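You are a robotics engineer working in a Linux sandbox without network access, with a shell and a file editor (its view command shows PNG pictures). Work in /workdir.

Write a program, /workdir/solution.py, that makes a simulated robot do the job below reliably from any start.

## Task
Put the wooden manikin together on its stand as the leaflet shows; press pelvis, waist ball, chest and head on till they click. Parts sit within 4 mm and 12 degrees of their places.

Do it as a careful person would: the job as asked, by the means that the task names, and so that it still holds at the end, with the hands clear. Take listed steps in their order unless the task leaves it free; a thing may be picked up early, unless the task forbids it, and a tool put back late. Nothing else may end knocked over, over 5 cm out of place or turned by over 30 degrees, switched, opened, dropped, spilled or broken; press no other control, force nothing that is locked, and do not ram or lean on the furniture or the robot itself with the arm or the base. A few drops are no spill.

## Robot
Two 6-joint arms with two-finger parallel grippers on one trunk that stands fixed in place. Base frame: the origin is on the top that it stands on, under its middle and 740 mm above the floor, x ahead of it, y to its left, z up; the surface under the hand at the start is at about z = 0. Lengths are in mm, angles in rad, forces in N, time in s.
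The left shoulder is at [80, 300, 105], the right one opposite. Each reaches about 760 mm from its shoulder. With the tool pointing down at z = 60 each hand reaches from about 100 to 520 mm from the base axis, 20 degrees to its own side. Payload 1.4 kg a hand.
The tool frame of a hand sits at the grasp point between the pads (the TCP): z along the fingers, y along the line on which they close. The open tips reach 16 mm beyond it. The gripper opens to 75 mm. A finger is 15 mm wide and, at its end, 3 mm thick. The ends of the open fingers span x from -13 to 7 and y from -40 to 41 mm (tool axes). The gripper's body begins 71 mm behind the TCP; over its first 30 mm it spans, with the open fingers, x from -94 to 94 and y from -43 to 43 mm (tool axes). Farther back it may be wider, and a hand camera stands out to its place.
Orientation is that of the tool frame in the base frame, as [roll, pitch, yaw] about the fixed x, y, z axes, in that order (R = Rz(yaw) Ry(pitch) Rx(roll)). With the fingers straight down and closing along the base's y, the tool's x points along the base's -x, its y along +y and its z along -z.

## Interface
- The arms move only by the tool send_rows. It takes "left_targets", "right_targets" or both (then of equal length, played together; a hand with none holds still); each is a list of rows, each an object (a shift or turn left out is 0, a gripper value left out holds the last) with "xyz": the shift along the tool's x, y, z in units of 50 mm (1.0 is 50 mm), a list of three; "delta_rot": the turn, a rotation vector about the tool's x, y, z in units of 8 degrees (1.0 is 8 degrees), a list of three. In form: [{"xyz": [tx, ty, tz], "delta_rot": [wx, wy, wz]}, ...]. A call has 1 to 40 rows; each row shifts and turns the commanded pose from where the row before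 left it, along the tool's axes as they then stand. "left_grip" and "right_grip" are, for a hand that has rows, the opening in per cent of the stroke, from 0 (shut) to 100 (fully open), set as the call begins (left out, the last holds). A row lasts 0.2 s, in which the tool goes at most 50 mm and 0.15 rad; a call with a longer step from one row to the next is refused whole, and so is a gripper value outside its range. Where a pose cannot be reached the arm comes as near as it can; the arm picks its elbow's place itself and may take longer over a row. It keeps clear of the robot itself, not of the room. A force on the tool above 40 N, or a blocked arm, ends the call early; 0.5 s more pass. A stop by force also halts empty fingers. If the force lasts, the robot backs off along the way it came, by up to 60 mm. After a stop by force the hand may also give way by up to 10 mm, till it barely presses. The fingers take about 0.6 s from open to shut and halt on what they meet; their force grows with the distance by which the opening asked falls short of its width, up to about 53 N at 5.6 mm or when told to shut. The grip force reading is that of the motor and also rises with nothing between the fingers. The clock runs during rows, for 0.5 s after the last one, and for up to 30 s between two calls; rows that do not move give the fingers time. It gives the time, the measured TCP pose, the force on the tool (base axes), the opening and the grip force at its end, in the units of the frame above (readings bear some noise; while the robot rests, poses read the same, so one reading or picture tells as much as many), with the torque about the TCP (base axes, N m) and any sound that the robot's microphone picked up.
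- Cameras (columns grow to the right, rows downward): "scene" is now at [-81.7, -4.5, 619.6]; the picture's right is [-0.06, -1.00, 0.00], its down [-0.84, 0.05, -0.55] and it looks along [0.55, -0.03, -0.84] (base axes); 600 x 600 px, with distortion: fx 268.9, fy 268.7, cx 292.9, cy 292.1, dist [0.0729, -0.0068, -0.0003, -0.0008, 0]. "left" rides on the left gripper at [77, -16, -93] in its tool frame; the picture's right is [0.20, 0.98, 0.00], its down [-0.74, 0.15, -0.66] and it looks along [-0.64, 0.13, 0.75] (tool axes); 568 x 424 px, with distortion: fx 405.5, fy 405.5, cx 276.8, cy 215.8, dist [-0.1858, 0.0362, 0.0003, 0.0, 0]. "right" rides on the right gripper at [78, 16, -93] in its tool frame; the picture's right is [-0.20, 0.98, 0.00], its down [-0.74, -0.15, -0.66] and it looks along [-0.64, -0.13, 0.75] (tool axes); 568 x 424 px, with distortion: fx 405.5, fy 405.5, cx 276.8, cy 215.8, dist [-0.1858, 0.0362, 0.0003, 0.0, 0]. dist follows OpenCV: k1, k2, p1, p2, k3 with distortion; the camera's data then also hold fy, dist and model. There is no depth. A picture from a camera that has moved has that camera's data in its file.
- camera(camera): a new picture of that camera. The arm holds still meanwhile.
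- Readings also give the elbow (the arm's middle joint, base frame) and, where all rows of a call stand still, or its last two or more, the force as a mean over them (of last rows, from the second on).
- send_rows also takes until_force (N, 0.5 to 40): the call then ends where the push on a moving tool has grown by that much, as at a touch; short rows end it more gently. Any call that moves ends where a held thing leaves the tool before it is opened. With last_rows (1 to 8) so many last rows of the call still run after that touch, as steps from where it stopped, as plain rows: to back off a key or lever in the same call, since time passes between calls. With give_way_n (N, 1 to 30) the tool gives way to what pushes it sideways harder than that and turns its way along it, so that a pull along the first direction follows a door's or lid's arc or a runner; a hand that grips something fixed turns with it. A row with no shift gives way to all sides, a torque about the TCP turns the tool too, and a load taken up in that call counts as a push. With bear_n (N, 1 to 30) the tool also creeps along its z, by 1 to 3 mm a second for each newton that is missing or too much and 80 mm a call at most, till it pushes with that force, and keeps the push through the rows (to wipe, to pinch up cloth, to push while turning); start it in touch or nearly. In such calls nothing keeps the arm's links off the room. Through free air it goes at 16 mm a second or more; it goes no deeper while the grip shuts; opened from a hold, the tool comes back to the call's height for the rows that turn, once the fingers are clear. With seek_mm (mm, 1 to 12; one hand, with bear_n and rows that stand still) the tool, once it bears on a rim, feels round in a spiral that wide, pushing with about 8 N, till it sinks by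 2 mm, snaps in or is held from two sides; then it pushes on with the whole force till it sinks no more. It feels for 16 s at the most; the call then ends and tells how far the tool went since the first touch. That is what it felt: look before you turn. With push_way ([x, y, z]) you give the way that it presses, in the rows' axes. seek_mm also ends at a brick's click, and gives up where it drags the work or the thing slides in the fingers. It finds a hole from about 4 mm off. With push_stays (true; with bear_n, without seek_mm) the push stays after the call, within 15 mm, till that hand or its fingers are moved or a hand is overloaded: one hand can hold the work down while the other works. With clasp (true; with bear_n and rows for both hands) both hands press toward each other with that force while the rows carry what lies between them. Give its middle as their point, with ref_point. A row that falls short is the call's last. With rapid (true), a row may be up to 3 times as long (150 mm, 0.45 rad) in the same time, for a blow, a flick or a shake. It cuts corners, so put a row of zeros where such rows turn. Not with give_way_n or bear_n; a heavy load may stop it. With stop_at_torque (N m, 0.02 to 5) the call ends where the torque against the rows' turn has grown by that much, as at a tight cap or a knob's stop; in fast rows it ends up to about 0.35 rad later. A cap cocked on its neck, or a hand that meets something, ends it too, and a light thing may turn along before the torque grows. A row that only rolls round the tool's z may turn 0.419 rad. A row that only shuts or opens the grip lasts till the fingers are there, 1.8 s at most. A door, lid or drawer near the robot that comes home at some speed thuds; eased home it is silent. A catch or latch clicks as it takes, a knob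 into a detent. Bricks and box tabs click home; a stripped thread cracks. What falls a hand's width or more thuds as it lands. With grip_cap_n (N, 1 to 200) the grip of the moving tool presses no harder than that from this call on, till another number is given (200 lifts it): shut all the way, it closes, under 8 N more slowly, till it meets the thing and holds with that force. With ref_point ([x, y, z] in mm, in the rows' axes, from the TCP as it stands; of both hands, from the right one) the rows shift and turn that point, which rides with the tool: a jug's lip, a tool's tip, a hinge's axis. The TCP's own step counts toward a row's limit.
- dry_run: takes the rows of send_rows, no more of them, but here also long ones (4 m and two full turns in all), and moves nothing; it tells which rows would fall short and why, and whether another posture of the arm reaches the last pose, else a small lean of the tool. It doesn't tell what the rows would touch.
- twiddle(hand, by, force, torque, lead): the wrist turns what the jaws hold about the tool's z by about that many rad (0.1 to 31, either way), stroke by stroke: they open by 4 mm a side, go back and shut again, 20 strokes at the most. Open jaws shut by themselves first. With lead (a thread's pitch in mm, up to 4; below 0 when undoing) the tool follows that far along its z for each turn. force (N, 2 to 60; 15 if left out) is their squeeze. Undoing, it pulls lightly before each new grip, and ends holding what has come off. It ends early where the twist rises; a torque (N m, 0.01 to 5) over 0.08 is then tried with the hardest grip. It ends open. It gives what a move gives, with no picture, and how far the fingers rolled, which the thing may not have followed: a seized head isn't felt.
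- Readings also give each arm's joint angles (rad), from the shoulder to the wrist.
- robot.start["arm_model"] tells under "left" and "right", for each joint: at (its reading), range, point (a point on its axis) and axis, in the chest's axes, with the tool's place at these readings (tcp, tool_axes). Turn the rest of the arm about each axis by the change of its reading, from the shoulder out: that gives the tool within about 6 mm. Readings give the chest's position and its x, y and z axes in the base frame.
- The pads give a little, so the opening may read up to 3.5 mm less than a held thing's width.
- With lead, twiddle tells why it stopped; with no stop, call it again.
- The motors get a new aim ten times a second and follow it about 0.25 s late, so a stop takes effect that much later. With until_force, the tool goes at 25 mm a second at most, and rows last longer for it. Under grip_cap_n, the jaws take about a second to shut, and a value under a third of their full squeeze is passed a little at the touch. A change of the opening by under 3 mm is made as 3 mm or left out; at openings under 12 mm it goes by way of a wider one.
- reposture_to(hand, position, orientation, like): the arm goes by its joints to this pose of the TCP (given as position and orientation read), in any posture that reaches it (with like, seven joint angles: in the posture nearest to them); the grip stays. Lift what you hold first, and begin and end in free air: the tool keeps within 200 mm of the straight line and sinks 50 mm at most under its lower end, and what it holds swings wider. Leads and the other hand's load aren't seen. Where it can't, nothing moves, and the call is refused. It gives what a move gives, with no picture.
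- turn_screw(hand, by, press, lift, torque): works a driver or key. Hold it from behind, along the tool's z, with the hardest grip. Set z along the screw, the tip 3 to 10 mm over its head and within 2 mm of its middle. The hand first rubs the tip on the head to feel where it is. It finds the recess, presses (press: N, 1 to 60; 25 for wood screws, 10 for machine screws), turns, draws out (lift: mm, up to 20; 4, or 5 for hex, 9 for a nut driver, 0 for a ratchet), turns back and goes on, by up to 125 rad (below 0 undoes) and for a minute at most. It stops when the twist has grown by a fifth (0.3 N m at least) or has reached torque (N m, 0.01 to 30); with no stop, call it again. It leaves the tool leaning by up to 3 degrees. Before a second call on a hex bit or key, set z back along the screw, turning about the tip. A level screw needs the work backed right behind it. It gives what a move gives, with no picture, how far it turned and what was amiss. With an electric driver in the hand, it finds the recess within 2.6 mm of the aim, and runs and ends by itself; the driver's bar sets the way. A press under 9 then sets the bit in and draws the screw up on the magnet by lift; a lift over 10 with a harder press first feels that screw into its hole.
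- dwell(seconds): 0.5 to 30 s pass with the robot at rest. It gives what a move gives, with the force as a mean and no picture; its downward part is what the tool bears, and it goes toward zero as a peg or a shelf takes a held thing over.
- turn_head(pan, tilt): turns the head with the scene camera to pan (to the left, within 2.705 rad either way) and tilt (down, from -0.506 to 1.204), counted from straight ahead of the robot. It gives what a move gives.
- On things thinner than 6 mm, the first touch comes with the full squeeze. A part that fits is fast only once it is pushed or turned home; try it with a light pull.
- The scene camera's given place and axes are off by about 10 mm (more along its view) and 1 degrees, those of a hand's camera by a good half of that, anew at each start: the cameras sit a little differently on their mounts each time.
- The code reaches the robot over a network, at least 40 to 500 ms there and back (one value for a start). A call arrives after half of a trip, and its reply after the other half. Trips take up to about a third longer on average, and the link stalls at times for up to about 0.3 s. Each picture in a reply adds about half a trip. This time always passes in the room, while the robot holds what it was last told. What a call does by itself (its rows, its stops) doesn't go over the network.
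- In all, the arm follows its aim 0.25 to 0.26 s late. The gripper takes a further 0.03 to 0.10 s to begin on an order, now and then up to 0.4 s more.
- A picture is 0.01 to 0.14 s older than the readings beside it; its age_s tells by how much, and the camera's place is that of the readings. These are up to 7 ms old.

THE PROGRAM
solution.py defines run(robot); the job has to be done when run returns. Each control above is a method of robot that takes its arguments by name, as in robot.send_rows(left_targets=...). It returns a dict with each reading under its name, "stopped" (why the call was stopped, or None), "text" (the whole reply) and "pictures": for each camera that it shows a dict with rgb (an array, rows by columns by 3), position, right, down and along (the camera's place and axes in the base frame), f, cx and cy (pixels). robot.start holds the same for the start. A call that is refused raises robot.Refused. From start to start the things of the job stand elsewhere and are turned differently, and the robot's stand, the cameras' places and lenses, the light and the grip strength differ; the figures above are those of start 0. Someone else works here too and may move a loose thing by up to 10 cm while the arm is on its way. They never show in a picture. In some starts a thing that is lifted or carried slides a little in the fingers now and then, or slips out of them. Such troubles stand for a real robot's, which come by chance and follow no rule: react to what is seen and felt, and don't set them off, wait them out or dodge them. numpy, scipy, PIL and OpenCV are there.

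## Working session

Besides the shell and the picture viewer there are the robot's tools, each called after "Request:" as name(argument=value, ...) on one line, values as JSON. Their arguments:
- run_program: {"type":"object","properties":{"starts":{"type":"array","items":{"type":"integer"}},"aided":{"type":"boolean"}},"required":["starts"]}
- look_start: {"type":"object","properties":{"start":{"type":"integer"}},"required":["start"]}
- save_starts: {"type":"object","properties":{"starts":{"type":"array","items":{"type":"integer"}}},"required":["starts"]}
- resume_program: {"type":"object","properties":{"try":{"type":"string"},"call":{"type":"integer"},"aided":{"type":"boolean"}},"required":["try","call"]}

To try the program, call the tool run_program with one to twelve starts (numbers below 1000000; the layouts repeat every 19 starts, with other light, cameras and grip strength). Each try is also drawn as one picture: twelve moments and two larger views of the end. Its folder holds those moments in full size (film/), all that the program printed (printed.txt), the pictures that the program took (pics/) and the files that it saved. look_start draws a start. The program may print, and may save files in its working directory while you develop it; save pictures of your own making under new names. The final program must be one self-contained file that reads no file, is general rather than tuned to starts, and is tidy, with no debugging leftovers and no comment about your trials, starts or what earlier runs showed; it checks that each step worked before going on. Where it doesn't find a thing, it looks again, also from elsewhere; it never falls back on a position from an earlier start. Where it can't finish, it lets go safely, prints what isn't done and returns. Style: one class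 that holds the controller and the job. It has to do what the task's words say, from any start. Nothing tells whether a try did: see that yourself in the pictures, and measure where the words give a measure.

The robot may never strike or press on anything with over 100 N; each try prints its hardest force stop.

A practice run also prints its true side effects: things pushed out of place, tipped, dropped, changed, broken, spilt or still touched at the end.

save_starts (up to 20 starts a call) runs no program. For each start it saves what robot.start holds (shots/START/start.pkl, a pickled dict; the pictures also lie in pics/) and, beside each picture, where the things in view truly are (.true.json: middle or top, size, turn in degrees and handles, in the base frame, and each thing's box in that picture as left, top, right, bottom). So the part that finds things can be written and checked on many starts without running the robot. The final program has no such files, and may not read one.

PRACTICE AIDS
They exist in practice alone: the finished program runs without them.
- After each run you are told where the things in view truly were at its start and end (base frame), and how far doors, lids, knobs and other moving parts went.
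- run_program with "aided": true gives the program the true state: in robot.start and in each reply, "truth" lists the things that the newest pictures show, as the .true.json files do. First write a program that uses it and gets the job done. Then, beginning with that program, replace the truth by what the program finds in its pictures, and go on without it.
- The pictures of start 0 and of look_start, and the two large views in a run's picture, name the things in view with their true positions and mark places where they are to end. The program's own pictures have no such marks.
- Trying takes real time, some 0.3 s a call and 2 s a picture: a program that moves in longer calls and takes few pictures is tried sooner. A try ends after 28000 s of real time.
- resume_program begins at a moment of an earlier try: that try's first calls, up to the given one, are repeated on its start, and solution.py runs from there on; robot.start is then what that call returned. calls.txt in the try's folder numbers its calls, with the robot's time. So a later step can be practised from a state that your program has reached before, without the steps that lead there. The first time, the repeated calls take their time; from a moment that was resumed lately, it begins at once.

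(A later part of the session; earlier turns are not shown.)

```bash
cd /workdir/dev; cat src/70_planning.py
```

```text
    # ------------------------------------------------------------ planning

    def seat_pose(self, seat):
        return self.figure.pose @ seat_on_stand(seat)

    def staleness(self, hand, joints):
        """A cost for postures like those that a hand has already tried since the last part went on."""
        return sum(2 * np.exp(-(np.nan_to_num(joint_span(joints, tried)) / 120) ** 2) for tried in self.arms[hand].tried)

    def pose_costs(self, hand, tools, gaps, manner, balls=None):
        """What it costs to take or leave something at each of some tool poses; infinite where that cannot be done.

        Without balls only the table and the arm's reach are minded. A hand that already holds a part
        makes do with less room.
        """
        holds = self.arms[hand].held is not None
        slack, costs = max(manner.slack, 4.0 * holds), np.full(len(tools), np.inf)
        keep = np.nonzero(tools[:, 2, 2] < 0.35 + slack / 20)[0]
        keep = keep[joint_room(solve_joints(hand, tools[keep])) > 0]
        heights = self.headroom(hand, tools[keep], gaps[keep]) + slack / 4 + 3.5 * holds
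        keep, heights = keep[heights > 0.4], heights[heights > 0.4]
        if not len(keep):
            return costs
        stages = [tools[keep] @ shift(UP * -manner.standoff * share) for share in (0, 0.5, 1)]
        stages.append(shift(UP * manner.rise) @ tools[keep] @ shift(UP * -manner.back))
        joints = np.array([self.joints_for(hand, stage) for stage in stages]).reshape(4, -1, 6)
        ease, room = (joint_room(joints) + np.c_[[0, 0.03, 0.1, 0]]).min(0), np.full(len(keep), AMPLE_ROOM)
        balls = None if balls is None else np.r_[balls, self.link_cover(OTHER[hand], PARK)]
        for stage, stricter in zip(joints, (0, 0, slack * 0.8, 0)) if balls is not None else ():
            alive = (ease > 0.06 - slack / 100) & (room > 1.5 - slack)
            if alive.any():
                clear = self.clearance(hand, stage[alive], gaps[keep][alive], balls)
                room[alive] = np.minimum(room[alive], clear - stricter)
        costs[keep] = np.where((ease > 0.06 - slack / 100) & (room > 1.5 - slack), 1.5 * (1 - ease / 0.35).clip(0) ** 2
                               + 3 * (1 - room / 9).clip(0) ** 2 + (2 - heights).clip(0), np.inf)
        costs[keep] += self.staleness(hand, joints[0])
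        return costs

    def grasp_costs(self, hand, kind, pose, manner, wanted=True, balls=None, grasps=None):
        """The cost of each grasp with a part at a pose, for each of the part's spins."""
        grasps = grasps or kind.grasps
        costs = np.full((len(grasps.poses), len(kind.spins)), np.inf)
        i, j = np.nonzero(np.broadcast_to(wanted & (grasps.fit | (manner is not FITTING)), costs.shape[::-1]).T)
        tools = (pose @ kind.spins)[j] @ grasps.poses[i]
        costs[i, j] = self.pose_costs(hand, tools, opening(grasps.widths[i], manner), manner, balls)
        if manner is FITTING:
            pixels = project(self.mount(hand), (inverse(tools) @ pose)[:, :3, 3])[0]
            steepness = unit((pose - tools @ self.mount(hand))[:, :3, 3])[:, 2]
            costs[i, j] += 5 * steepness ** 2 + (np.abs(pixels - CENTRE) > 0.7 * CENTRE).any(1)
        else:
            costs[i, j] += 0.6 * (1 + tools[:, 2, 2])
        return costs

    def taking_costs(self, thing, manner):
        """For each hand, what it costs to take a thing with each grasp and spin."""
        balls = self.obstacles(thing)
        grasps = thing.kind.grasps
        return {hand: self.grasp_costs(hand, thing.kind, thing.pose, manner, grasps.fit | self.on_table(thing), balls)
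                - grasps.worth[:, None] for hand in HANDS}

    def fitting_costs(self, thing, goals):
        """For each hand, what it costs to fit a part at the best of some goals with each grasp."""
        balls = self.obstacles(thing)
        return {hand: np.min([self.grasp_costs(hand, thing.kind, goal, FITTING, balls=balls).min(1) for goal in goals], 0)
                for hand in HANDS if goals}

    def plan_direct(self, thing, taking, onward, purpose):
        """The cheapest grasp for a thing, given what each costs to take and to go on with."""
        kind, totals = thing.kind, np.array([taking[hand] + onward[hand][:, None] for hand in HANDS])
        side, number, spin = np.unravel_index(totals.argmin(), totals.shape)
        return Record(cost=totals.min(), hand=HANDS[side], thing=thing, purpose=purpose, width=kind.grasps.widths[number],
                      grasp=kind.spins[spin] @ kind.grasps.poses[number])

    def plan_stopover(self, thing, taking, fitting):
        """The cheapest grasp with which to put a thing down more handily."""
        balls, (poses, costs) = self.obstacles(thing), self.stopovers(thing, fitting)
        onward = {hand: np.full(len(taking[hand]), np.inf) for hand in HANDS}
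        costs, best = costs + STOPOVER_COST + 2 * thing.stopovers, np.inf
        for k, hand in product(costs.argsort(), HANDS):
            wanted = taking[hand].min(1) + costs[k] < best - 0.5
            if wanted.any():
                wanted[(taking[hand].min(1) + self.grasp_costs(hand, thing.kind, poses[k], LEAVING, wanted).min(1))
                       .argsort()[200 // len(thing.kind.spins):]] = False
                leaving = self.grasp_costs(hand, thing.kind, poses[k], LEAVING, wanted, balls).min(1) + costs[k]
                if (taking[hand].min(1) + leaving).min() < best: thing.goal = poses[k]  #D
                onward[hand] = np.minimum(onward[hand], leaving)
                best = min(best, (taking[hand].min(1) + leaving).min())
        return self.plan_direct(thing, taking, onward, "put down")

    def plan_handover(self, thing, giver, grasps, widths, costs, fitting):
        """How a hand that holds a part with one of some grasps can pass it to the other hand for fitting.

        Gives the giving hand's plan, with its joint readings at the meeting and the other hand's plan.
        """
        kind, taker, best = thing.kind, OTHER[giver], Record(cost=np.inf)
        onward = np.where(kind.grasps.widths > THIN, fitting[taker] - kind.grasps.worth, np.inf)
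        if not np.isfinite(costs).any() or not np.isfinite(onward).any():
            return best
        i, j = (self.chance.choice(len(each), 3000, p=softmax(-each / 1.5)) for each in (costs, onward))
        takes = self.chance.choice(kind.spins, 3000) @ kind.grasps.poses[j]
        relative, totals = inverse(grasps[i]) @ takes, costs[i] + onward[j] + HANDOVER_COST
        pairs = np.nonzero(relative[:, 2, 2] < 0.1)[0][:500]
        rooms = np.array([hands_room(giver, relative[k], widths[i[k]], kind.grasps.widths[j[k]]) for k in pairs])
        totals[pairs] += 3 * (1 - rooms / 10).clip(0) ** 2
        pairs = pairs[rooms > 2]
        tools = make_pose(Rotation.random(12000, self.chance).as_matrix(), self.chance.uniform(MEETING_LOW, MEETING_HIGH, (12000, 3)))
        tools = tools[joint_room(solve_joints(giver, tools)) > 0.25]
        balls = self.obstacles(thing)
        for k in pairs[totals[pairs].argsort()][:60]:
            if totals[k] > best.cost:
                break
            ease = joint_room(solve_joints(taker, tools @ relative[k]))
            for tool in tools[(-ease).argsort()[:min(8, (ease > 0.2).sum())]]:
                giving = self.joints_for(giver, tool @ shift(np.outer([0, -MEETING.standoff], UP)))
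                taking = self.joints_for(taker, tool @ relative[k] @ shift(np.outer([0, -MEETING.standoff], UP)))
                if (joint_room(np.r_[giving, taking]).min() > 0.15
                        and self.clearance(giver, giving, OPEN_GAP, balls, carry(inverse(grasps[i[k]]), kind.rough_skin)).min() > 10
                        and self.clearance(taker, taking, OPEN_GAP, balls).min() > 10
                        and self.clearance(taker, taking[1:], OPEN_GAP, self.arm_cover(giver, giving[0])).min() > 2):
                    best = Record(cost=totals[k], hand=giver, thing=thing, purpose="hand over", width=widths[i[k]],
                                  grasp=grasps[i[k]], joints=giving[0],
                                  then=Record(hand=taker, thing=thing, purpose="fit", manner=MEETING,
                                              width=kind.grasps.widths[j[k]], grasp=takes[k]))
                    break
        return best

    def plan_part(self, thing, goals, tight):
        """The cheapest way to begin taking a loose part to one of some goals, or else just to a free spot."""
        manner = ((UNHOOKING, PRISING), (PICKING, SQUEEZING))[int(self.on_table(thing))][tight]
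        kind, taking = thing.kind, self.taking_costs(thing, manner)
        if not np.isfinite([*taking.values()]).any():
            return Record(cost=np.inf)
        fitting = self.fitting_costs(thing, goals)
        plans = [self.plan_direct(thing, taking, fitting, "fit")] if goals else []
        if not plans or plans[0].cost > STOPOVER_COST + 2:
            plans.append(self.plan_stopover(thing, taking, fitting))
        if goals and min(plan.cost for plan in plans) > HANDOVER_COST + 2:
            grasps = (kind.spins @ kind.grasps.poses[:, None]).reshape(-1, 4, 4)
            plans += [self.plan_handover(thing, hand, grasps, kind.grasps.widths.repeat(len(kind.spins)), taking[hand].ravel(), fitting)
                      for hand in HANDS]
        return Record(**vars(min(plans, key=lambda plan: plan.cost)), manner=manner)

    def pushing_poses(self, hand, thing, stroke, count=30000):
        """Random tool poses with the fingertips behind a thing, at each stage of a stroke. The tool turns with the arm."""
        middle, points, way = middle_of(thing), carry(thing.pose, thing.kind.rough_skin), unit(stroke)
        behind, aside, height, roll = self.chance.uniform((0, -9, 4, 0), (18, 9, 14, 2 * np.pi), (count, 4)).T
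        tips = middle - np.outer(behind + ((middle - points) @ way).max(), way) + np.outer(aside, np.cross(way, UP))
        tips[:, 2] = points[:, 2].min() + height
        tips = tips + np.outer([0, 0.2, 0.5, 1], stroke)[:, None]
        x, y, _ = np.moveaxis(tips - arm_foot(hand), -1, 0)
        leans = about(2, np.arctan2(y, x)) @ turn(self.chance.normal(0, (0.5, 0.5, 0), (count, 3)))
        return make_pose(leans @ about(2, roll) @ about(1, np.pi), tips) @ shift(UP * -FINGER_CORNERS[:, 2].max())

    def plan_push(self, thing):
        """How shut fingers can push a part along the table to where a hand gets at it, or None."""
        kind, points, balls = thing.kind, carry(thing.pose, thing.kind.rough_skin), self.obstacles(thing)
        lengths, offers = np.arange(0, 91, 10), []
        for way in about(2, np.arange(36) * np.pi / 18)[..., 0]:
            track = points + np.outer(lengths, way)[:, None]
            rooms = np.array([(cdist(stage, balls[:, :3]) - balls[:, 3]).min() for stage in track])
            free = (rooms > min(rooms[0], 3) - 1) & ((track[..., 2] - self.floor(track, -3)).min(1) > -3)
            length = (lengths * np.minimum.accumulate(free & (track[..., 0].min(1) > 40))).max()
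            pose = shift(0.8 * length * way) @ thing.pose
            cost = min(self.grasp_costs(hand, kind, pose, SQUEEZING, kind.grasps.worth >= MAKESHIFT, balls).min() for hand in HANDS)
            if length and np.isfinite(cost):
                offers.append((cost, way * (length + 10)))
        for (_, stroke), hand in product(sorted(offers, key=lambda offer: offer[0]), HANDS):
            stages = self.pushing_poses(hand, thing, stroke)
            costs = np.zeros(stages.shape[1])
            for tools, in_the_way in zip(stages, (self.obstacles(), balls, balls, balls)):
                keep = np.isfinite(costs)
                costs[keep] += self.pose_costs(hand, tools[keep], np.zeros(keep.sum()), PUSHING, in_the_way)
            if np.isfinite(costs.min()):
                log('push options',np.isfinite(costs).sum(),costs.min())  #D
                return Record(hand=hand, thing=thing, tools=stages[:, costs.argmin()], stroke=stroke)
        return None

    def free_spots(self, thing):
        """Places on the table with room round them, before the stand and to either side of it."""
        places = np.mgrid[130:430:10, -270:230:10].reshape(2, -1).T
        balls = self.obstacles(thing)
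        balls = balls[balls[:, 2] < 120]
        distance, nearest = cKDTree(balls[:, :2]).query(places)
        on_edge = self.floor(places, 45) != self.floor(places, -45)
        room = np.minimum(distance - balls[nearest, 3], 85) - 100 * on_edge
        spots = np.array([places[(room - 0.2 * np.linalg.norm(places - wish, axis=1)).argmax()]
                          for wish in ((190, 0), (300, 140), (300, -170))])
        return np.c_[spots, self.floor(spots)]

    def retaking_cost(self, kind, pose, onward, balls):
        """The least cost of taking a part anew from a pose, given what it costs each hand to go on with each grasp."""
        least = UNKNOWN_COST + self.chance.random()
        for hand in onward:
            costs = onward[hand] - kind.grasps.worth
            rough = costs + self.grasp_costs(hand, kind, pose, PICKING, costs < least).min(1)
            wanted = rough < np.sort(rough)[60 // len(kind.spins) + 3:].min(initial=least)
            least = min(least, (costs + self.grasp_costs(hand, kind, pose, PICKING, wanted, balls).min(1)).min())
        return least

    def stopovers(self, thing, fitting):
        """Poses in which a part could be put down to be taken anew, and what it costs to go on from each.

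        From each it is to go to its seat, or else to stand better. A foot may be left leaning, for it
        settles on its sole.
        """
        kind, balls, spots = thing.kind, self.obstacles(thing), self.free_spots(thing)
        poses, costs, onward = [], [], dict(fitting if thing.pose[2, 2] < 0.97 else {})
        for spot, rotation in product(spots, headings(kind, np.eye(3), 18) if kind is not ARM else ()):
            cost = self.retaking_cost(kind, resting(kind, rotation, spot), fitting, balls)
            for lean in (0, 0.42, -0.42) if kind is FOOT else (0,):
                poses.append(resting(kind, rotation @ about(0, lean), spot))
                costs.append(cost + 2 * abs(lean))
        costs = [min(cost, min(costs) + STOPOVER_COST + 2 + cost / 10) for cost in costs]
        for hand, (pose, cost) in product(onward, zip(poses, costs)):
            leaving = self.grasp_costs(hand, kind, pose, LEAVING, kind.grasps.fit).min(1)
            onward[hand] = np.minimum(onward[hand], leaving + cost + STOPOVER_COST)
        for spot, rest in product(spots, kind.rests):
            for rotation in headings(kind, rest, 12) if rest[2, 2] < 0.99 else ():
                poses.append(resting(kind, rotation, spot))
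                costs.append(self.retaking_cost(kind, poses[-1], onward, balls) + 2 * (1 - rest[2, 2]))
        return poses, np.array(costs)

    def last_resorts(self, hand):
        """Poses just over free spots that the held part gets into with the fingers pointing down."""
        arm = self.arms[hand]
        spots = self.free_spots(arm.held)[:, None] + UP * CRUISING_HEIGHT
        tools = make_pose(about(2, np.arange(12) * np.pi / 6) @ about(1, np.pi), spots).reshape(-1, 4, 4)
        tools[:, 2, 3] -= self.headroom(hand, tools, self.gap(hand), self.load(hand)) - 2
        return tools @ arm.grasp

    def plan_placing(self, hand, goals, manner, extras=0.0):
        """Which of some poses suits the held part as it lies in the fingers: its number, spun form and cost, or None."""
        arm = self.arms[hand]
        kind, balls = arm.held.kind, self.obstacles()
        grasps = Record(poses=inverse(arm.grasp)[None], widths=np.array([self.gap(hand) + 1.5]), fit=True)
        costs = np.array([self.grasp_costs(hand, kind, goal, manner, balls=balls, grasps=grasps)[0] for goal in goals])
        costs += np.reshape(extras, (-1, 1))
        number, spin = np.unravel_index(costs.argmin(), costs.shape)
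        log('placing costs',costs.min(1)[:4],costs.min())  #D
        return Record(number=number, pose=goals[number] @ kind.spins[spin], cost=costs.min()) if np.isfinite(costs.min()) else None

    def camera_posts(self, hand, point, dips, distances, count):
        """Random joint readings at which a hand's camera looks at a point, with the camera's places."""
        heading, roll, nod, shake, dip, distance = self.chance.uniform(
            *zip((0, 2 * np.pi), (0, 2 * np.pi), (-0.33, 0.05), (-0.25, 0.25), dips, distances), (count, 6)).T
        rotations = about(2, heading) @ about(1, np.pi / 2 + dip) @ about(2, roll)
        eyes = point - rotations[..., 2] * distance[:, None]
        tools = make_pose(rotations @ about(0, nod) @ about(1, shake), eyes) @ inverse(self.mount(hand))
        keep = np.nonzero(joint_room(solve_joints(hand, tools)) > 0.14)[0]
        keep = keep[self.headroom(hand, tools[keep], OPEN_GAP, self.load(hand)) > 20]
        return self.joints_for(hand, tools[keep]), eyes[keep]

    def best_posts(self, hand, point, joints, eyes, costs, balls, screens):
        """Of some posts for a camera, the cheap ones that have room and a clear sight of a point: their numbers and costs."""
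        keep = costs.argsort()[:1500]
        keep = keep[self.clearance(hand, joints[keep], OPEN_GAP, balls, self.load(hand)) >= AMPLE_ROOM][:50] if len(keep) else keep
        screens = screens + [(piece, thing.pose, 2.0, thing) for thing in self.things for piece in thing.kind.pieces
                             if thing.pose is not None and not self.holder(thing)
                             and np.linalg.norm((carry(thing.pose, piece.middle) - point)[:2]) > 27]
        marks = point + np.array(list(product((-10, 10), (-14, 14), (-8, 2, 14))))
        for k in keep:
            own_hand = hand_screens(hand, self.links(hand, joints[k])[-1], OPEN_GAP)
            costs[k] += 5 * np.any([hidden_by(piece, carry(inverse(pose), eyes[k]), carry(inverse(pose), marks), margin)
                                    for piece, pose, margin, _ in screens + own_hand], 0).mean()
        return keep[costs[keep].argsort()]

    def plan_watching(self, hand, point, working, dip, distances):
        """Joint readings, best first, from which a hand's camera sees a point across the other camera's view.

        The other arm is to go through some joint readings, and does its fine work between the first two.
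        """
        joints, eyes = self.camera_posts(hand, point, (-0.25, 1.0), distances, 40000)
        other, ways = OTHER[hand], unit(point - eyes)
        other_tool = self.links(other, (working[0] + 2 * working[1]) / 3)[-1]
        other_way = unit(point - (other_tool @ self.mount(other))[:3, 3])
        costs = (3 * (ways @ other_way) ** 2 + 3 * (ways[:, 2] + dip) ** 2 + np.linalg.norm(point - eyes, axis=1) / 120
                 + joint_span(joints, self.joints(hand)) / 1500 + self.staleness(hand, joints))
        balls = np.concatenate([self.obstacles(), *(self.arm_cover(other, stage, 25) for stage in working)])
        keep = self.best_posts(hand, point, joints, eyes, costs, balls, hand_screens(other, other_tool, self.gap(other), PALM))
        log('watch',len(keep),costs[keep][:2],ways[keep[:1]],other_way)  #D
        return joints[keep]

    def plan_viewing(self, point, views):
        """A hand and joint readings for one more view of a point from above, unlike the views that there are."""
        offers = []
        for hand in HANDS:
            joints, eyes = self.camera_posts(hand, point, (0.6, 1.45), (270, 380), 6000)
            costs = (joint_span(joints, self.joints(hand)) / 1200 + (self.arms[hand].held is not None)
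                     + (1 - self.headroom(hand, self.links(hand, joints)[-1], OPEN_GAP) / CRUISING_HEIGHT).clip(0) * 5)
            for view in views:
                costs += 3 * np.exp(-(angle_between(eyes - point, view.pose[:3, 3] - point) / 0.5) ** 2)
            offers += [(costs[k], hand, joints[k]) for k in self.best_posts(hand, point, joints, eyes, costs, self.obstacles(), [])[:1]]
        if not offers:
            raise Setback("no camera gets a view")
        return min(offers, key=lambda offer: offer[0])[1:]
```

```bash
cd /workdir/dev; cat src/80_handling.py src/90_job.py
```

```text
    # ------------------------------------------------------------ picking up and putting down

    def views_of(self, thing, hand):
        """A view from a hand, and one from the other hand if that holds the thing."""
        return [self.shoot(hand)] + ([self.shoot(OTHER[hand], LOOSE_VIEW)] if self.arms[OTHER[hand]].held is thing else [])

    def close_on(self, plan):
        """Looks at a thing from close by and shuts the fingers on it. Gives False if it is not where the plan has it."""
        hand, thing, arm = plan.hand, plan.thing, self.arms[plan.hand]
        planned, gap = thing.pose, opening(plan.width, plan.manner)
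        arm.tried.append(self.joints_for(hand, planned @ plan.grasp))
        self.set_gap(hand, gap)
        self.travel(hand, self.joints_for(hand, self.standing_off(hand, planned @ plan.grasp, plan.manner)), rest=3)
        self.recheck(self.views_of(thing, hand), thing)
        if thing.pose is None or np.linalg.norm(deviation(thing.pose, planned)[:3]) > 5:
            return False
        thing.pose = nearest_spin(thing.kind, thing.pose, planned)
        self.glide(hand, thing.pose @ plan.grasp @ shift(UP * -plan.manner.standoff * 0.45))
        self.settle(hand, thing.pose @ plan.grasp, 1.6, step=6)
        self.look_closely(plan)
        tool = thing.pose @ plan.grasp
        self.grip(hand, 0, grip_cap_n=GRIP_FORCE)
        if not max(plan.width - 4.5, EMPTY_GAP) < self.gap(hand) < plan.width + 3:
            self.grip(hand, max(gap, LEAST_GAP))
            self.glide(hand, self.standing_off(hand, tool, plan.manner))
            if not self.holder(thing):
                self.lose(thing)
            raise Setback(f"the fingers missed the {thing.kind.name}")
        arm.held, arm.width, arm.purpose = thing, self.gap(hand), plan.purpose
        arm.grasp = inverse(self.tool(hand)) @ thing.pose
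        arm.grasp[1, 3] = inverse(plan.grasp)[1, 3]
        arm.pinched = carry(plan.grasp, PINCH)
        return True

    def look_closely(self, plan):
        """Sees the thing between the open fingers, and shifts the hand if they are not round the right place."""
        hand, thing, before = plan.hand, plan.thing, plan.thing.pose
        views = self.views_of(thing, hand)
        self.refit(views, [expect(thing, (1.0, 1.0, 0.03, 0.05), before)], [before])
        thing.pose = nearest_spin(thing.kind, thing.pose, before) if thing.support > FOUND else before
        log('  close',thing.support,thing.seen,deviation(thing.pose,before)*[1,1,1,57,57,57],deviation(thing.pose@plan.grasp,self.tool(hand))[:3]); self.snap('close',views,[thing],carry(self.tool(hand),UP*0),40)  #D
        if np.linalg.norm(deviation(thing.pose @ plan.grasp, before @ plan.grasp)[:3]) > 1.5:
            self.settle(hand, thing.pose @ plan.grasp, 1.6, step=6)

    def draw_off(self, hand, rise):
        """Raises the held part. Where it binds on its peg or in its socket, it is eased back and rocked as it rises."""
        arm, tool = self.arms[hand], self.tool(hand)
        start, part = arm.aim, arm.held
        for sway in (0, 0.02, 0.03, 0.04, 0.05, 0.06):
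            shares = np.linspace(0, 1, 21 if sway else 5)[1:, None]
            leans = sway * np.sin(shares * (26, 18, 22) + self.chance.uniform(0, 7, 3)) * (1 - shares ** 4)
            self.send(hand, [nudge(start, step) for step in np.c_[shares * UP * rise, leans]], 2)
            log('  drawn',deviation(self.tool(hand),tool)*[1,1,1,57,57,57])  #D
            if self.tool(hand)[2, 3] > tool[2, 3] + rise - 10:
                return
            self.send(hand, [start], 1)
            self.ease(hand, -UP, 2.0)
        self.let_go(hand, LEAVING)
        raise Setback(f"the {part.kind.name} does not come off")

    def pick(self, plan):
        """Takes a loose part up and sees how it lies in the fingers. One that is not as expected is to be put down."""
        hand, part, manner = plan.hand, plan.thing, plan.manner
        if not self.close_on(plan):
            return
        raised, part.haunt = shift(UP * manner.rise) @ part.pose @ plan.grasp, part.pose
        lay = self.on_table(part)
        if not lay:
            self.draw_off(hand, PRISING.rise)
        self.glide(hand, raised, step=6, rest=2)
        if manner.back:
            self.glide(hand, raised @ shift(UP * -manner.back), step=6, rest=2)
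        self.follow_load(hand, [self.shoot(hand)], thorough=lay)
        if part.seen > 40 and part.support < DOUBTFUL:
            self.arms[hand].purpose = "put down"

    def push(self, plan):
        """Pushes a part slowly along the table. Where it has got to is then to be looked for."""
        hand, part, (start, *stages) = plan.hand, plan.thing, plan.tools
        self.arms[hand].tried.append(self.joints_for(hand, start))
        self.set_gap(hand, 0)
        self.travel(hand, self.joints_for(hand, self.standing_off(hand, start, PUSHING)), rest=2)
        self.settle(hand, start, 1.6, step=6)
        part.pose = shift(0.7 * plan.stroke) @ part.pose
        self.lose(part)
        for tool in stages:
            self.glide(hand, tool, step=3)
        self.glide(hand, self.standing_off(hand, shift(-5 * unit(plan.stroke)) @ stages[-1], PUSHING))
        self.travel(hand, PARK)
        self.set_gap(hand, OPEN_GAP)

    def hand_over(self, plan):
        """Holds a part out to the other hand, and lets go once that has it."""
        giver, taker = plan.hand, plan.then.hand
        self.travel(giver, plan.joints, rest=2)
        self.follow_load(giver, [self.shoot(giver)])
        plan.thing.pose = self.tool(giver) @ self.arms[giver].grasp
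        slid = deviation(plan.thing.pose @ plan.then.grasp, self.tool(giver) @ inverse(plan.grasp) @ plan.then.grasp)
        if np.linalg.norm(slid * (1, 1, 1, 25, 25, 25)) < 3 and self.close_on(plan.then):
            self.let_go(giver, MEETING)
            self.follow_load(taker, [self.shoot(taker), self.shoot(giver, LOOSE_VIEW)])

    def follow_load(self, hand, views, others=(), thorough=True):
        """Finds how the held part lies in the fingers. It may have turned or slid, but stays midway between them."""
        arm, tool = self.arms[hand], self.tool(hand)
        pads = tool @ make_pose(about(0, np.pi / 2), PINCH)
        centred = tool @ shift(carry(arm.grasp, arm.pinched) * (0, -1, 0)) @ arm.grasp
        flat_sided = arm.held.kind.symmetry == 2 and arm.width > THIN
        part = expect(arm.held, (2, 0.5, 0.01 if flat_sided else 0.04, 0.12), centred, pads)
        turned = pads @ make_pose(about(2, [0, 0.17, -0.17, 0.35, -0.35])) @ inverse(pads) @ part.pose
        guesses = [*turned, *shift(np.outer([-5, -10, -15], UP)) @ part.pose]
        self.refit(views, [part, *others], guesses if thorough else guesses[:1])
        log('  in hand',deviation(part.pose,tool@arm.grasp)*[1,1,1,57,57,57],part.support,part.seen,'side',carry(inverse(tool)@part.pose,arm.pinched)[1],*[(t.support.round(2),t.seen,(deviation(t.pose,t.prior)*[1,1,1,57,57,57]).round(1)) for t in others]); self.snap('held',views,[part,*others],carry(part.pose,UP*8),None if part.kind is not ARM else 45)  #D
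        if part.support > STILL_THERE:
            arm.grasp = inverse(tool) @ part.pose

    def find_load(self, hand):
        """Finds how a part hangs that has slid through the fingers till they caught a thinner place of it."""
        arm, tool = self.arms[hand], self.tool(hand)
        part, points = arm.held, arm.held.kind.skin
        arm.width, arm.purpose = self.gap(hand), "put down"
        layers = [points[np.abs(points[:, 2] - height) <= 2.5] @ arm.grasp[:3, :3].T for height in np.unique(5 * np.round(points[:, 2] / 5))]
        layers.sort(key=lambda layer: abs(np.ptp(layer[:, 1]) - arm.width - 1))
        guesses = [tool @ make_pose(about(1, swing), UP * depth) @ make_pose(arm.grasp[:3, :3], -layer.mean(0))
                   for layer, swing, depth in product(layers[:3], sorted(np.linspace(-1.5, 1.5, 11), key=abs), (11, 3))]
        views = [self.shoot(hand)]
        self.refit(views, [expect(part, (3, 3, 0.15, 0.15))], guesses)
        log('  hanging',part.support,part.seen,(inverse(tool)@part.pose)[:3].ravel()); self.snap('hang',views,[part])  #D
        arm.grasp = inverse(tool) @ (part.pose if part.support > DOUBTFUL else guesses[0])
        arm.pinched = carry(inverse(arm.grasp), PINCH)

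    def let_go(self, hand, manner):
        """Takes the push off, opens the fingers and draws the hand back."""
        arm, tool = self.arms[hand], self.tool(hand)
        part, arm.trim = arm.held, UP * arm.trim[2].clip(0, 4)
        self.glide(hand, tool, step=6)
        part.pose, arm.held = self.tool(hand) @ arm.grasp, None
        self.grip(hand, max(opening(self.gap(hand) + 1.5, manner), LEAST_GAP))
        self.glide(hand, self.standing_off(hand, shift(UP * 4) @ tool, manner), step=7, rest=2)

    def put_down(self, hand, pose):
        """Sets the held part down on the table and looks how it has come to rest."""
        arm = self.arms[hand]
        part = arm.held
        self.travel(hand, self.joints_for(hand, shift(UP * LIFT) @ pose @ inverse(arm.grasp)), rest=2)
        self.follow_load(hand, [self.shoot(hand)])
        self.settle(hand, shift(UP * 5) @ pose @ inverse(arm.grasp), 2.0, step=6)
        self.ease(hand, -UP * ((self.tool(hand) @ arm.grasp - pose)[2, 3] + 4))
        self.let_go(hand, LEAVING)
        pose = upright(pose, self.floor(pose[:3, 3])) if pose[2, 2] > 0.9 else pose
        part.pose, part.stopovers = make_pose(pose[:3, :3], (*part.pose[:2, 3], pose[2, 3])), part.stopovers + 1
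        self.recheck([self.shoot(hand)], part)

    # ------------------------------------------------------------ fitting a part

    def both_views(self, hand):
        """A view from the working hand and one from the watching hand."""
        expect(self.figure, (1.5, 0.8, 0.004, 0.015), upright(self.figure.pose, BOARD_TOP))
        return [self.shoot(hand), self.shoot(OTHER[hand], LOOSE_VIEW)]

    def line_up(self, hand, seat):
        """Brings the held part to just over its peg, going by both cameras."""
        arm = self.arms[hand]
        for attempt in range(5):
            self.follow_load(hand, self.both_views(hand), [self.figure], thorough=attempt < 2)
            if self.figure.support < STILL_THERE / 2:
                self.lose(self.figure)
                raise Setback("the stand is not where it was")
            pose = self.tool(hand) @ arm.grasp
            goal = shift(UP * (seat.lead + HOVER)) @ nearest_spin(seat.kind, self.seat_pose(seat), pose)
            miss = deviation(goal, pose)
            log('  miss',miss*[1,1,1,57,57,57])  #D
            if attempt and np.linalg.norm(miss * (1, 1, 0.3, 35, 35, 30)) < 1.5 + 0.2 * attempt:
                return
            self.settle(hand, goal @ inverse(arm.grasp), 1.0, step=4)

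    def offset(self, hand, seat):
        """Where the held part is from its seat."""
        return (self.tool(hand) @ self.arms[hand].grasp - self.seat_pose(seat))[:3, 3]

    def is_on(self, hand, seat):
        return self.offset(hand, seat)[2] < max(seat.lead / 2, seat.kind.tight + 1.2)

    def feel_down(self, hand, seat):
        """Lowers the held part in steps that keep it over its seat, stirring where it sticks. Gives whether it went on."""
        offset, stalls = self.offset(hand, seat), 0
        for _ in range(14):
            entered = offset[2] < seat.lead - 3
            if offset[2] < max(seat.kind.tight, 1.0) or stalls > 3:
                break
            depth = max(offset[2] + 0.5, 3) if entered else 1.5 if stalls else 3.0
            self.ease(hand, np.r_[np.clip(-0.7 * offset[:2], -1.5, 1.5), -depth], 1.2 + 0.6 * stalls)
            before, offset = offset, self.offset(hand, seat)
            stalls = stalls + 1 if before[2] - offset[2] < 0.8 and offset[2] < seat.lead + 1 else 0
            log('  down',offset,stalls)  #D
        return self.is_on(hand, seat)

    def insert(self, hand, seat):
        """Lets the held part down over its peg, lining it up anew if it stays on the tip. Gives whether it went on."""
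        for _ in range(3):
            self.line_up(hand, seat)
            above = self.arms[hand].aim
            if self.feel_down(hand, seat):
                self.follow_load(hand, self.both_views(hand), [self.figure])
                log('  seated',self.offset(hand, seat))  #D
                if self.is_on(hand, seat):
                    return True
            self.ease(hand, deviation(shift(UP * 6) @ above, self.arms[hand].aim)[:3])
        return False

    def press(self, hand, seat):
        """Pushes the held part straight down, harder and harder, till it clicks.

        The joints are springs, so each is commanded past its place by what its share of the push takes.
        """
        arm, start = self.arms[hand], self.offset(hand, seat)
        resting_joints, trim = solve_joints(hand, arm.aim), arm.trim
        ways, points = joint_axes(hand, self.links(hand, self.joints(hand)))
        levers = np.cross(ways, self.seat_pose(seat)[:3, 3] - points)
        unread = JOINT_SAG[:, None] / 1000 * levers
        give, push = levers / JOINT_STIFFNESS[:, None] + unread, np.zeros(3)
        self.grip(hand, 0, grip_cap_n=200)
        for force in PRESS_FORCES:
            slip = self.offset(hand, seat) + levers.T @ unread @ push - start * (1, 1, 0)
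            log('  press',push,slip,self.reading.get(hand+'_mean force'),self.clicked)  #D
            if self.clicked or np.linalg.norm(slip[:2]) > 5 or slip[2] < -8:
                break
            push = np.r_[0.5 * slip[:2], force]
            self.follow(hand, [resting_joints - give @ push], step=6, rest=2)
        self.follow(hand, [resting_joints], step=12, rest=1)
        arm.trim = trim

    def approach(self, hand, seat, goal):
        """Takes the held part high over its seat, and the other hand's camera to a post from which it can watch."""
        arm, watcher = self.arms[hand], OTHER[hand]
        tool = goal @ inverse(arm.grasp)
        over = self.joints_for(hand, shift(np.outer(FITTING.rise + np.arange(0, 25, 4), UP)) @ tool)
        roomy = (joint_room(over) > 0.08) & (self.clearance(hand, np.nan_to_num(over), self.gap(hand), self.obstacles()) > 3)
        stages = [over[np.nonzero(roomy)[0].max(initial=0)], *self.joints_for(hand, np.array([tool, self.standing_off(hand, tool, FITTING)]))]
        self.set_gap(watcher, OPEN_GAP)
        self.travel(hand, stages[0], rest=1)
        point, dip = goal[:3, 3] + UP * seat.lead, 0.8 if seat.kind is ARM else 0.05
        for distances in ((170, 300), (280, 420)):
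            for joints in self.plan_watching(watcher, point, stages, dip, distances)[:20:4]:
                path = self.find_path(watcher, self.joints(watcher), joints)
                if path:
                    self.arms[watcher].tried.append(joints)
                    return self.follow(watcher, path, rest=3)

    def fit_part(self, hand, seat, goal):
        """Puts the held part on its seat, presses it home if it is to click, and lets go."""
        part, self.clicked = self.arms[hand].held, False
        for _ in range(2):
            self.approach(hand, seat, goal)
            if self.insert(hand, seat):
                break
        else:
            self.arms[hand].purpose = "put down"
            raise Setback(f"the {seat.name} does not go on")
        for _ in range(3):
            if part.kind.tight and not self.clicked:
                self.press(hand, seat)
        self.let_go(hand, FITTING)
        self.confirm(hand, seat, part)

    def confirm(self, hand, seat, part):
        """Looks whether a part that was let go sits on its seat. If so, it belongs to the figure from now on."""
        pose = nearest_spin(part.kind, self.seat_pose(seat), part.pose)
        views = self.both_views(hand)
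        expect(part, (0.5, 1.0, 0.015, 0.1), pose)
        self.refit(views, [part, self.figure], shift(np.outer([0, 4, 8], UP)) @ pose)
        miss = deviation(nearest_spin(part.kind, part.pose, self.seat_pose(seat)), self.seat_pose(seat))
        log('LEFT',seat.name,miss*[1,1,1,57,57,57],part.support,part.seen,self.clicked); self.snap('left',views,[part,self.figure],carry(part.pose,UP*8),45)  #D
        if part.support < STILL_THERE and not self.clicked:
            part.pose = pose
            self.lose(part)
        elif self.clicked or np.linalg.norm(miss[:2]) < 3 and miss[2] < 1.5 + part.kind.tight and np.linalg.norm(miss[3:]) < 0.15:
            seat.pose, seat.fast = seat_on_stand(seat), self.clicked or not part.kind.tight
            self.things.remove(part)
            self.figure.kind = figure_kind(self.seats)
            if self.emptied_seats(views):
                self.clues.append(self.figure.pose[:3, 3])
            for arm in self.arms.values():
                arm.tried, arm.barred = [], []

    # ------------------------------------------------------------ the job

    def look_round(self):
        """Raises both arms, calibrates them and finds the kit."""
        self.things = []
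        for hand in HANDS:
            if self.tool(hand)[2, 3] < UNSEEN_HEIGHT:
                self.follow(hand, [self.joints(hand) - (0, 0.35, 0, 0, 0, 0)])
            self.travel(hand, PARK)
        views = self.survey()
        self.keep_survey(views)  #D
        self.find_kit(views, self.calibrate(views))
        self.things += [make_thing(kind) for kind in LOOSE_KINDS]
        unclear = self.find_loose(views, carry(self.board, (-140, 0, 0))[:2], np.array([280, 420]))
        self.clues = unclear if self.missing() else []
        self.furnish()

    def take_next(self, kind, goals):
        """Picks up a part of a kind. If no hand gets at one, what is in its way is taken away or it is pushed clear."""
        loose = [thing for thing in self.things if thing.kind.rests and thing.pose is not None]
        wanted = [thing for thing in loose if thing.kind is kind]
        near = sorted((min(np.linalg.norm(middle_of(thing) - middle_of(each)) for each in wanted), number)
                      for number, thing in enumerate(loose) if thing.kind.name not in (kind.name, ARM.name) and thing.stopovers < 2)
        choices = [(wanted, goals)] + [([loose[number]], []) for distance, number in near if distance < 130]
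        for (things, aims), tight in product(choices, (False, True)):
            plan = min((self.plan_part(thing, aims, tight) for thing in things), key=lambda plan: plan.cost)
            if np.isfinite(plan.cost):
                log('PLAN',plan.thing.kind.name,plan.hand,plan.purpose,plan.manner.spare,plan.cost,plan.thing.pose[:3,3],plan.width,plan.grasp[:3,3],plan.grasp[:3,2])  #D
                return self.pick(plan)
        for plan in map(self.plan_push, filter(self.on_table, wanted)):
            if plan:
                log('PLAN push',plan.hand,plan.stroke,carry(plan.tools[0],UP*16),plan.tools[0,:3,2])  #D
                return self.push(plan)
        raise Setback(f"no hand gets at the {kind.name}")

    def deliver(self, hand, seats):
        """Fits the held part to one of some seats. If the grasp does not allow that, it is passed on or put down."""
        arm, part = self.arms[hand], self.arms[hand].held
        goals = [self.seat_pose(seat) for seat in seats if seat.kind is part.kind]
        found = arm.purpose == "fit" and self.plan_placing(hand, goals, FITTING)
        if found:
            return self.fit_part(hand, seats[found.number], found.pose)
        fitting = self.fitting_costs(part, goals)
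        poses, costs = self.stopovers(part, fitting)
        found = self.plan_placing(hand, poses, LEAVING, costs + STOPOVER_COST + 2 * part.stopovers)
        if goals and (arm.purpose != "put down" or not found):
            plan = self.plan_handover(part, hand, inverse(arm.grasp)[None], [self.gap(hand) + 1.5], np.zeros(1), fitting)
            log('handover',plan.cost,'put down',found and found.cost)  #D
            if plan.cost < (found.cost if found else np.inf):
                return self.hand_over(plan)
        found = found or self.plan_placing(hand, self.last_resorts(hand), LEAVING)
        if not found:
            raise Setback(f"there is no place to put the {part.kind.name} down")
        self.put_down(hand, found.pose)

    def advance(self, seats):
        """Makes the next move towards filling some seats of one kind."""
        holding = [hand for hand in HANDS if self.arms[hand].held]
        needed = [thing for thing in self.missing() if thing is self.figure or seats and thing.kind is seats[0].kind]
        if len(holding) > 1:
            self.let_go(min(holding, key=lambda hand: self.arms[hand].purpose == "fit"), MEETING)
        elif self.clues:
            self.search()
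            if not self.missing():
                self.clues = []
                self.furnish()
        elif needed:
            self.clues = [np.array([x, y, 0.0]) for x, y in product((200, 420), (250, -50, -350))]
            raise Setback(f"the {needed[0].kind.name} is not to be seen")
        elif holding:
            self.deliver(holding[0], seats)
        else:
            self.take_next(seats[0].kind, [self.seat_pose(seat) for seat in seats])

    def take_stock(self):
        """After a setback, finds out whether the hands still hold their parts."""
        for hand, arm in self.arms.items():
            if arm.held:
                self.reading = self.robot.dwell(seconds=1.0)
            if self.has_lost_hold(hand) and self.gap(hand) > EMPTY_GAP:
                self.find_load(hand)
            elif self.has_lost_hold(hand):
                part, arm.held = arm.held, None
                if not self.holder(part):
                    part.pose = self.tool(hand) @ arm.grasp
                    self.lose(part, fallen=True)

    def finish(self):
        """Puts down what is still held, takes the hands away and tells how far the job has got."""
        for hand, arm in self.arms.items():
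            with suppress(Setback, self.robot.Refused):
                if arm.held:
                    arm.purpose = "put down"
                    self.deliver(hand, [])
            with suppress(Setback, self.robot.Refused):
                self.travel(hand, PARK)
        undone = [seat.name + (" is not on" if seat.pose is None else " has not clicked") for seat in self.seats if not seat.fast]
        print("Not done: the " + ", the ".join(undone) + "." if undone else "The manikin is put together.")

    def build(self):
        setbacks = []
        for _ in range(MOST_MOVES):
            empty = [seat for seat in self.seats if seat.pose is None]
            if not empty and not self.clues or setbacks.count(len(empty)) >= MOST_SETBACKS:
                break
            self.checkpoint()  #D
            try:
                if self.figure is None:
                    self.look_round()
                else:
                    self.advance([seat for seat in empty if seat.kind is empty[0].kind])
            except (Setback, self.robot.Refused) as setback:
                print("Setback:", setback)
                log('SETBACK',setback); self.count_setback()  #D
                setbacks.append(len(empty))
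                self.take_stock()
        self.finish()


def run(robot):
    ManikinBuilder(robot).build()
```

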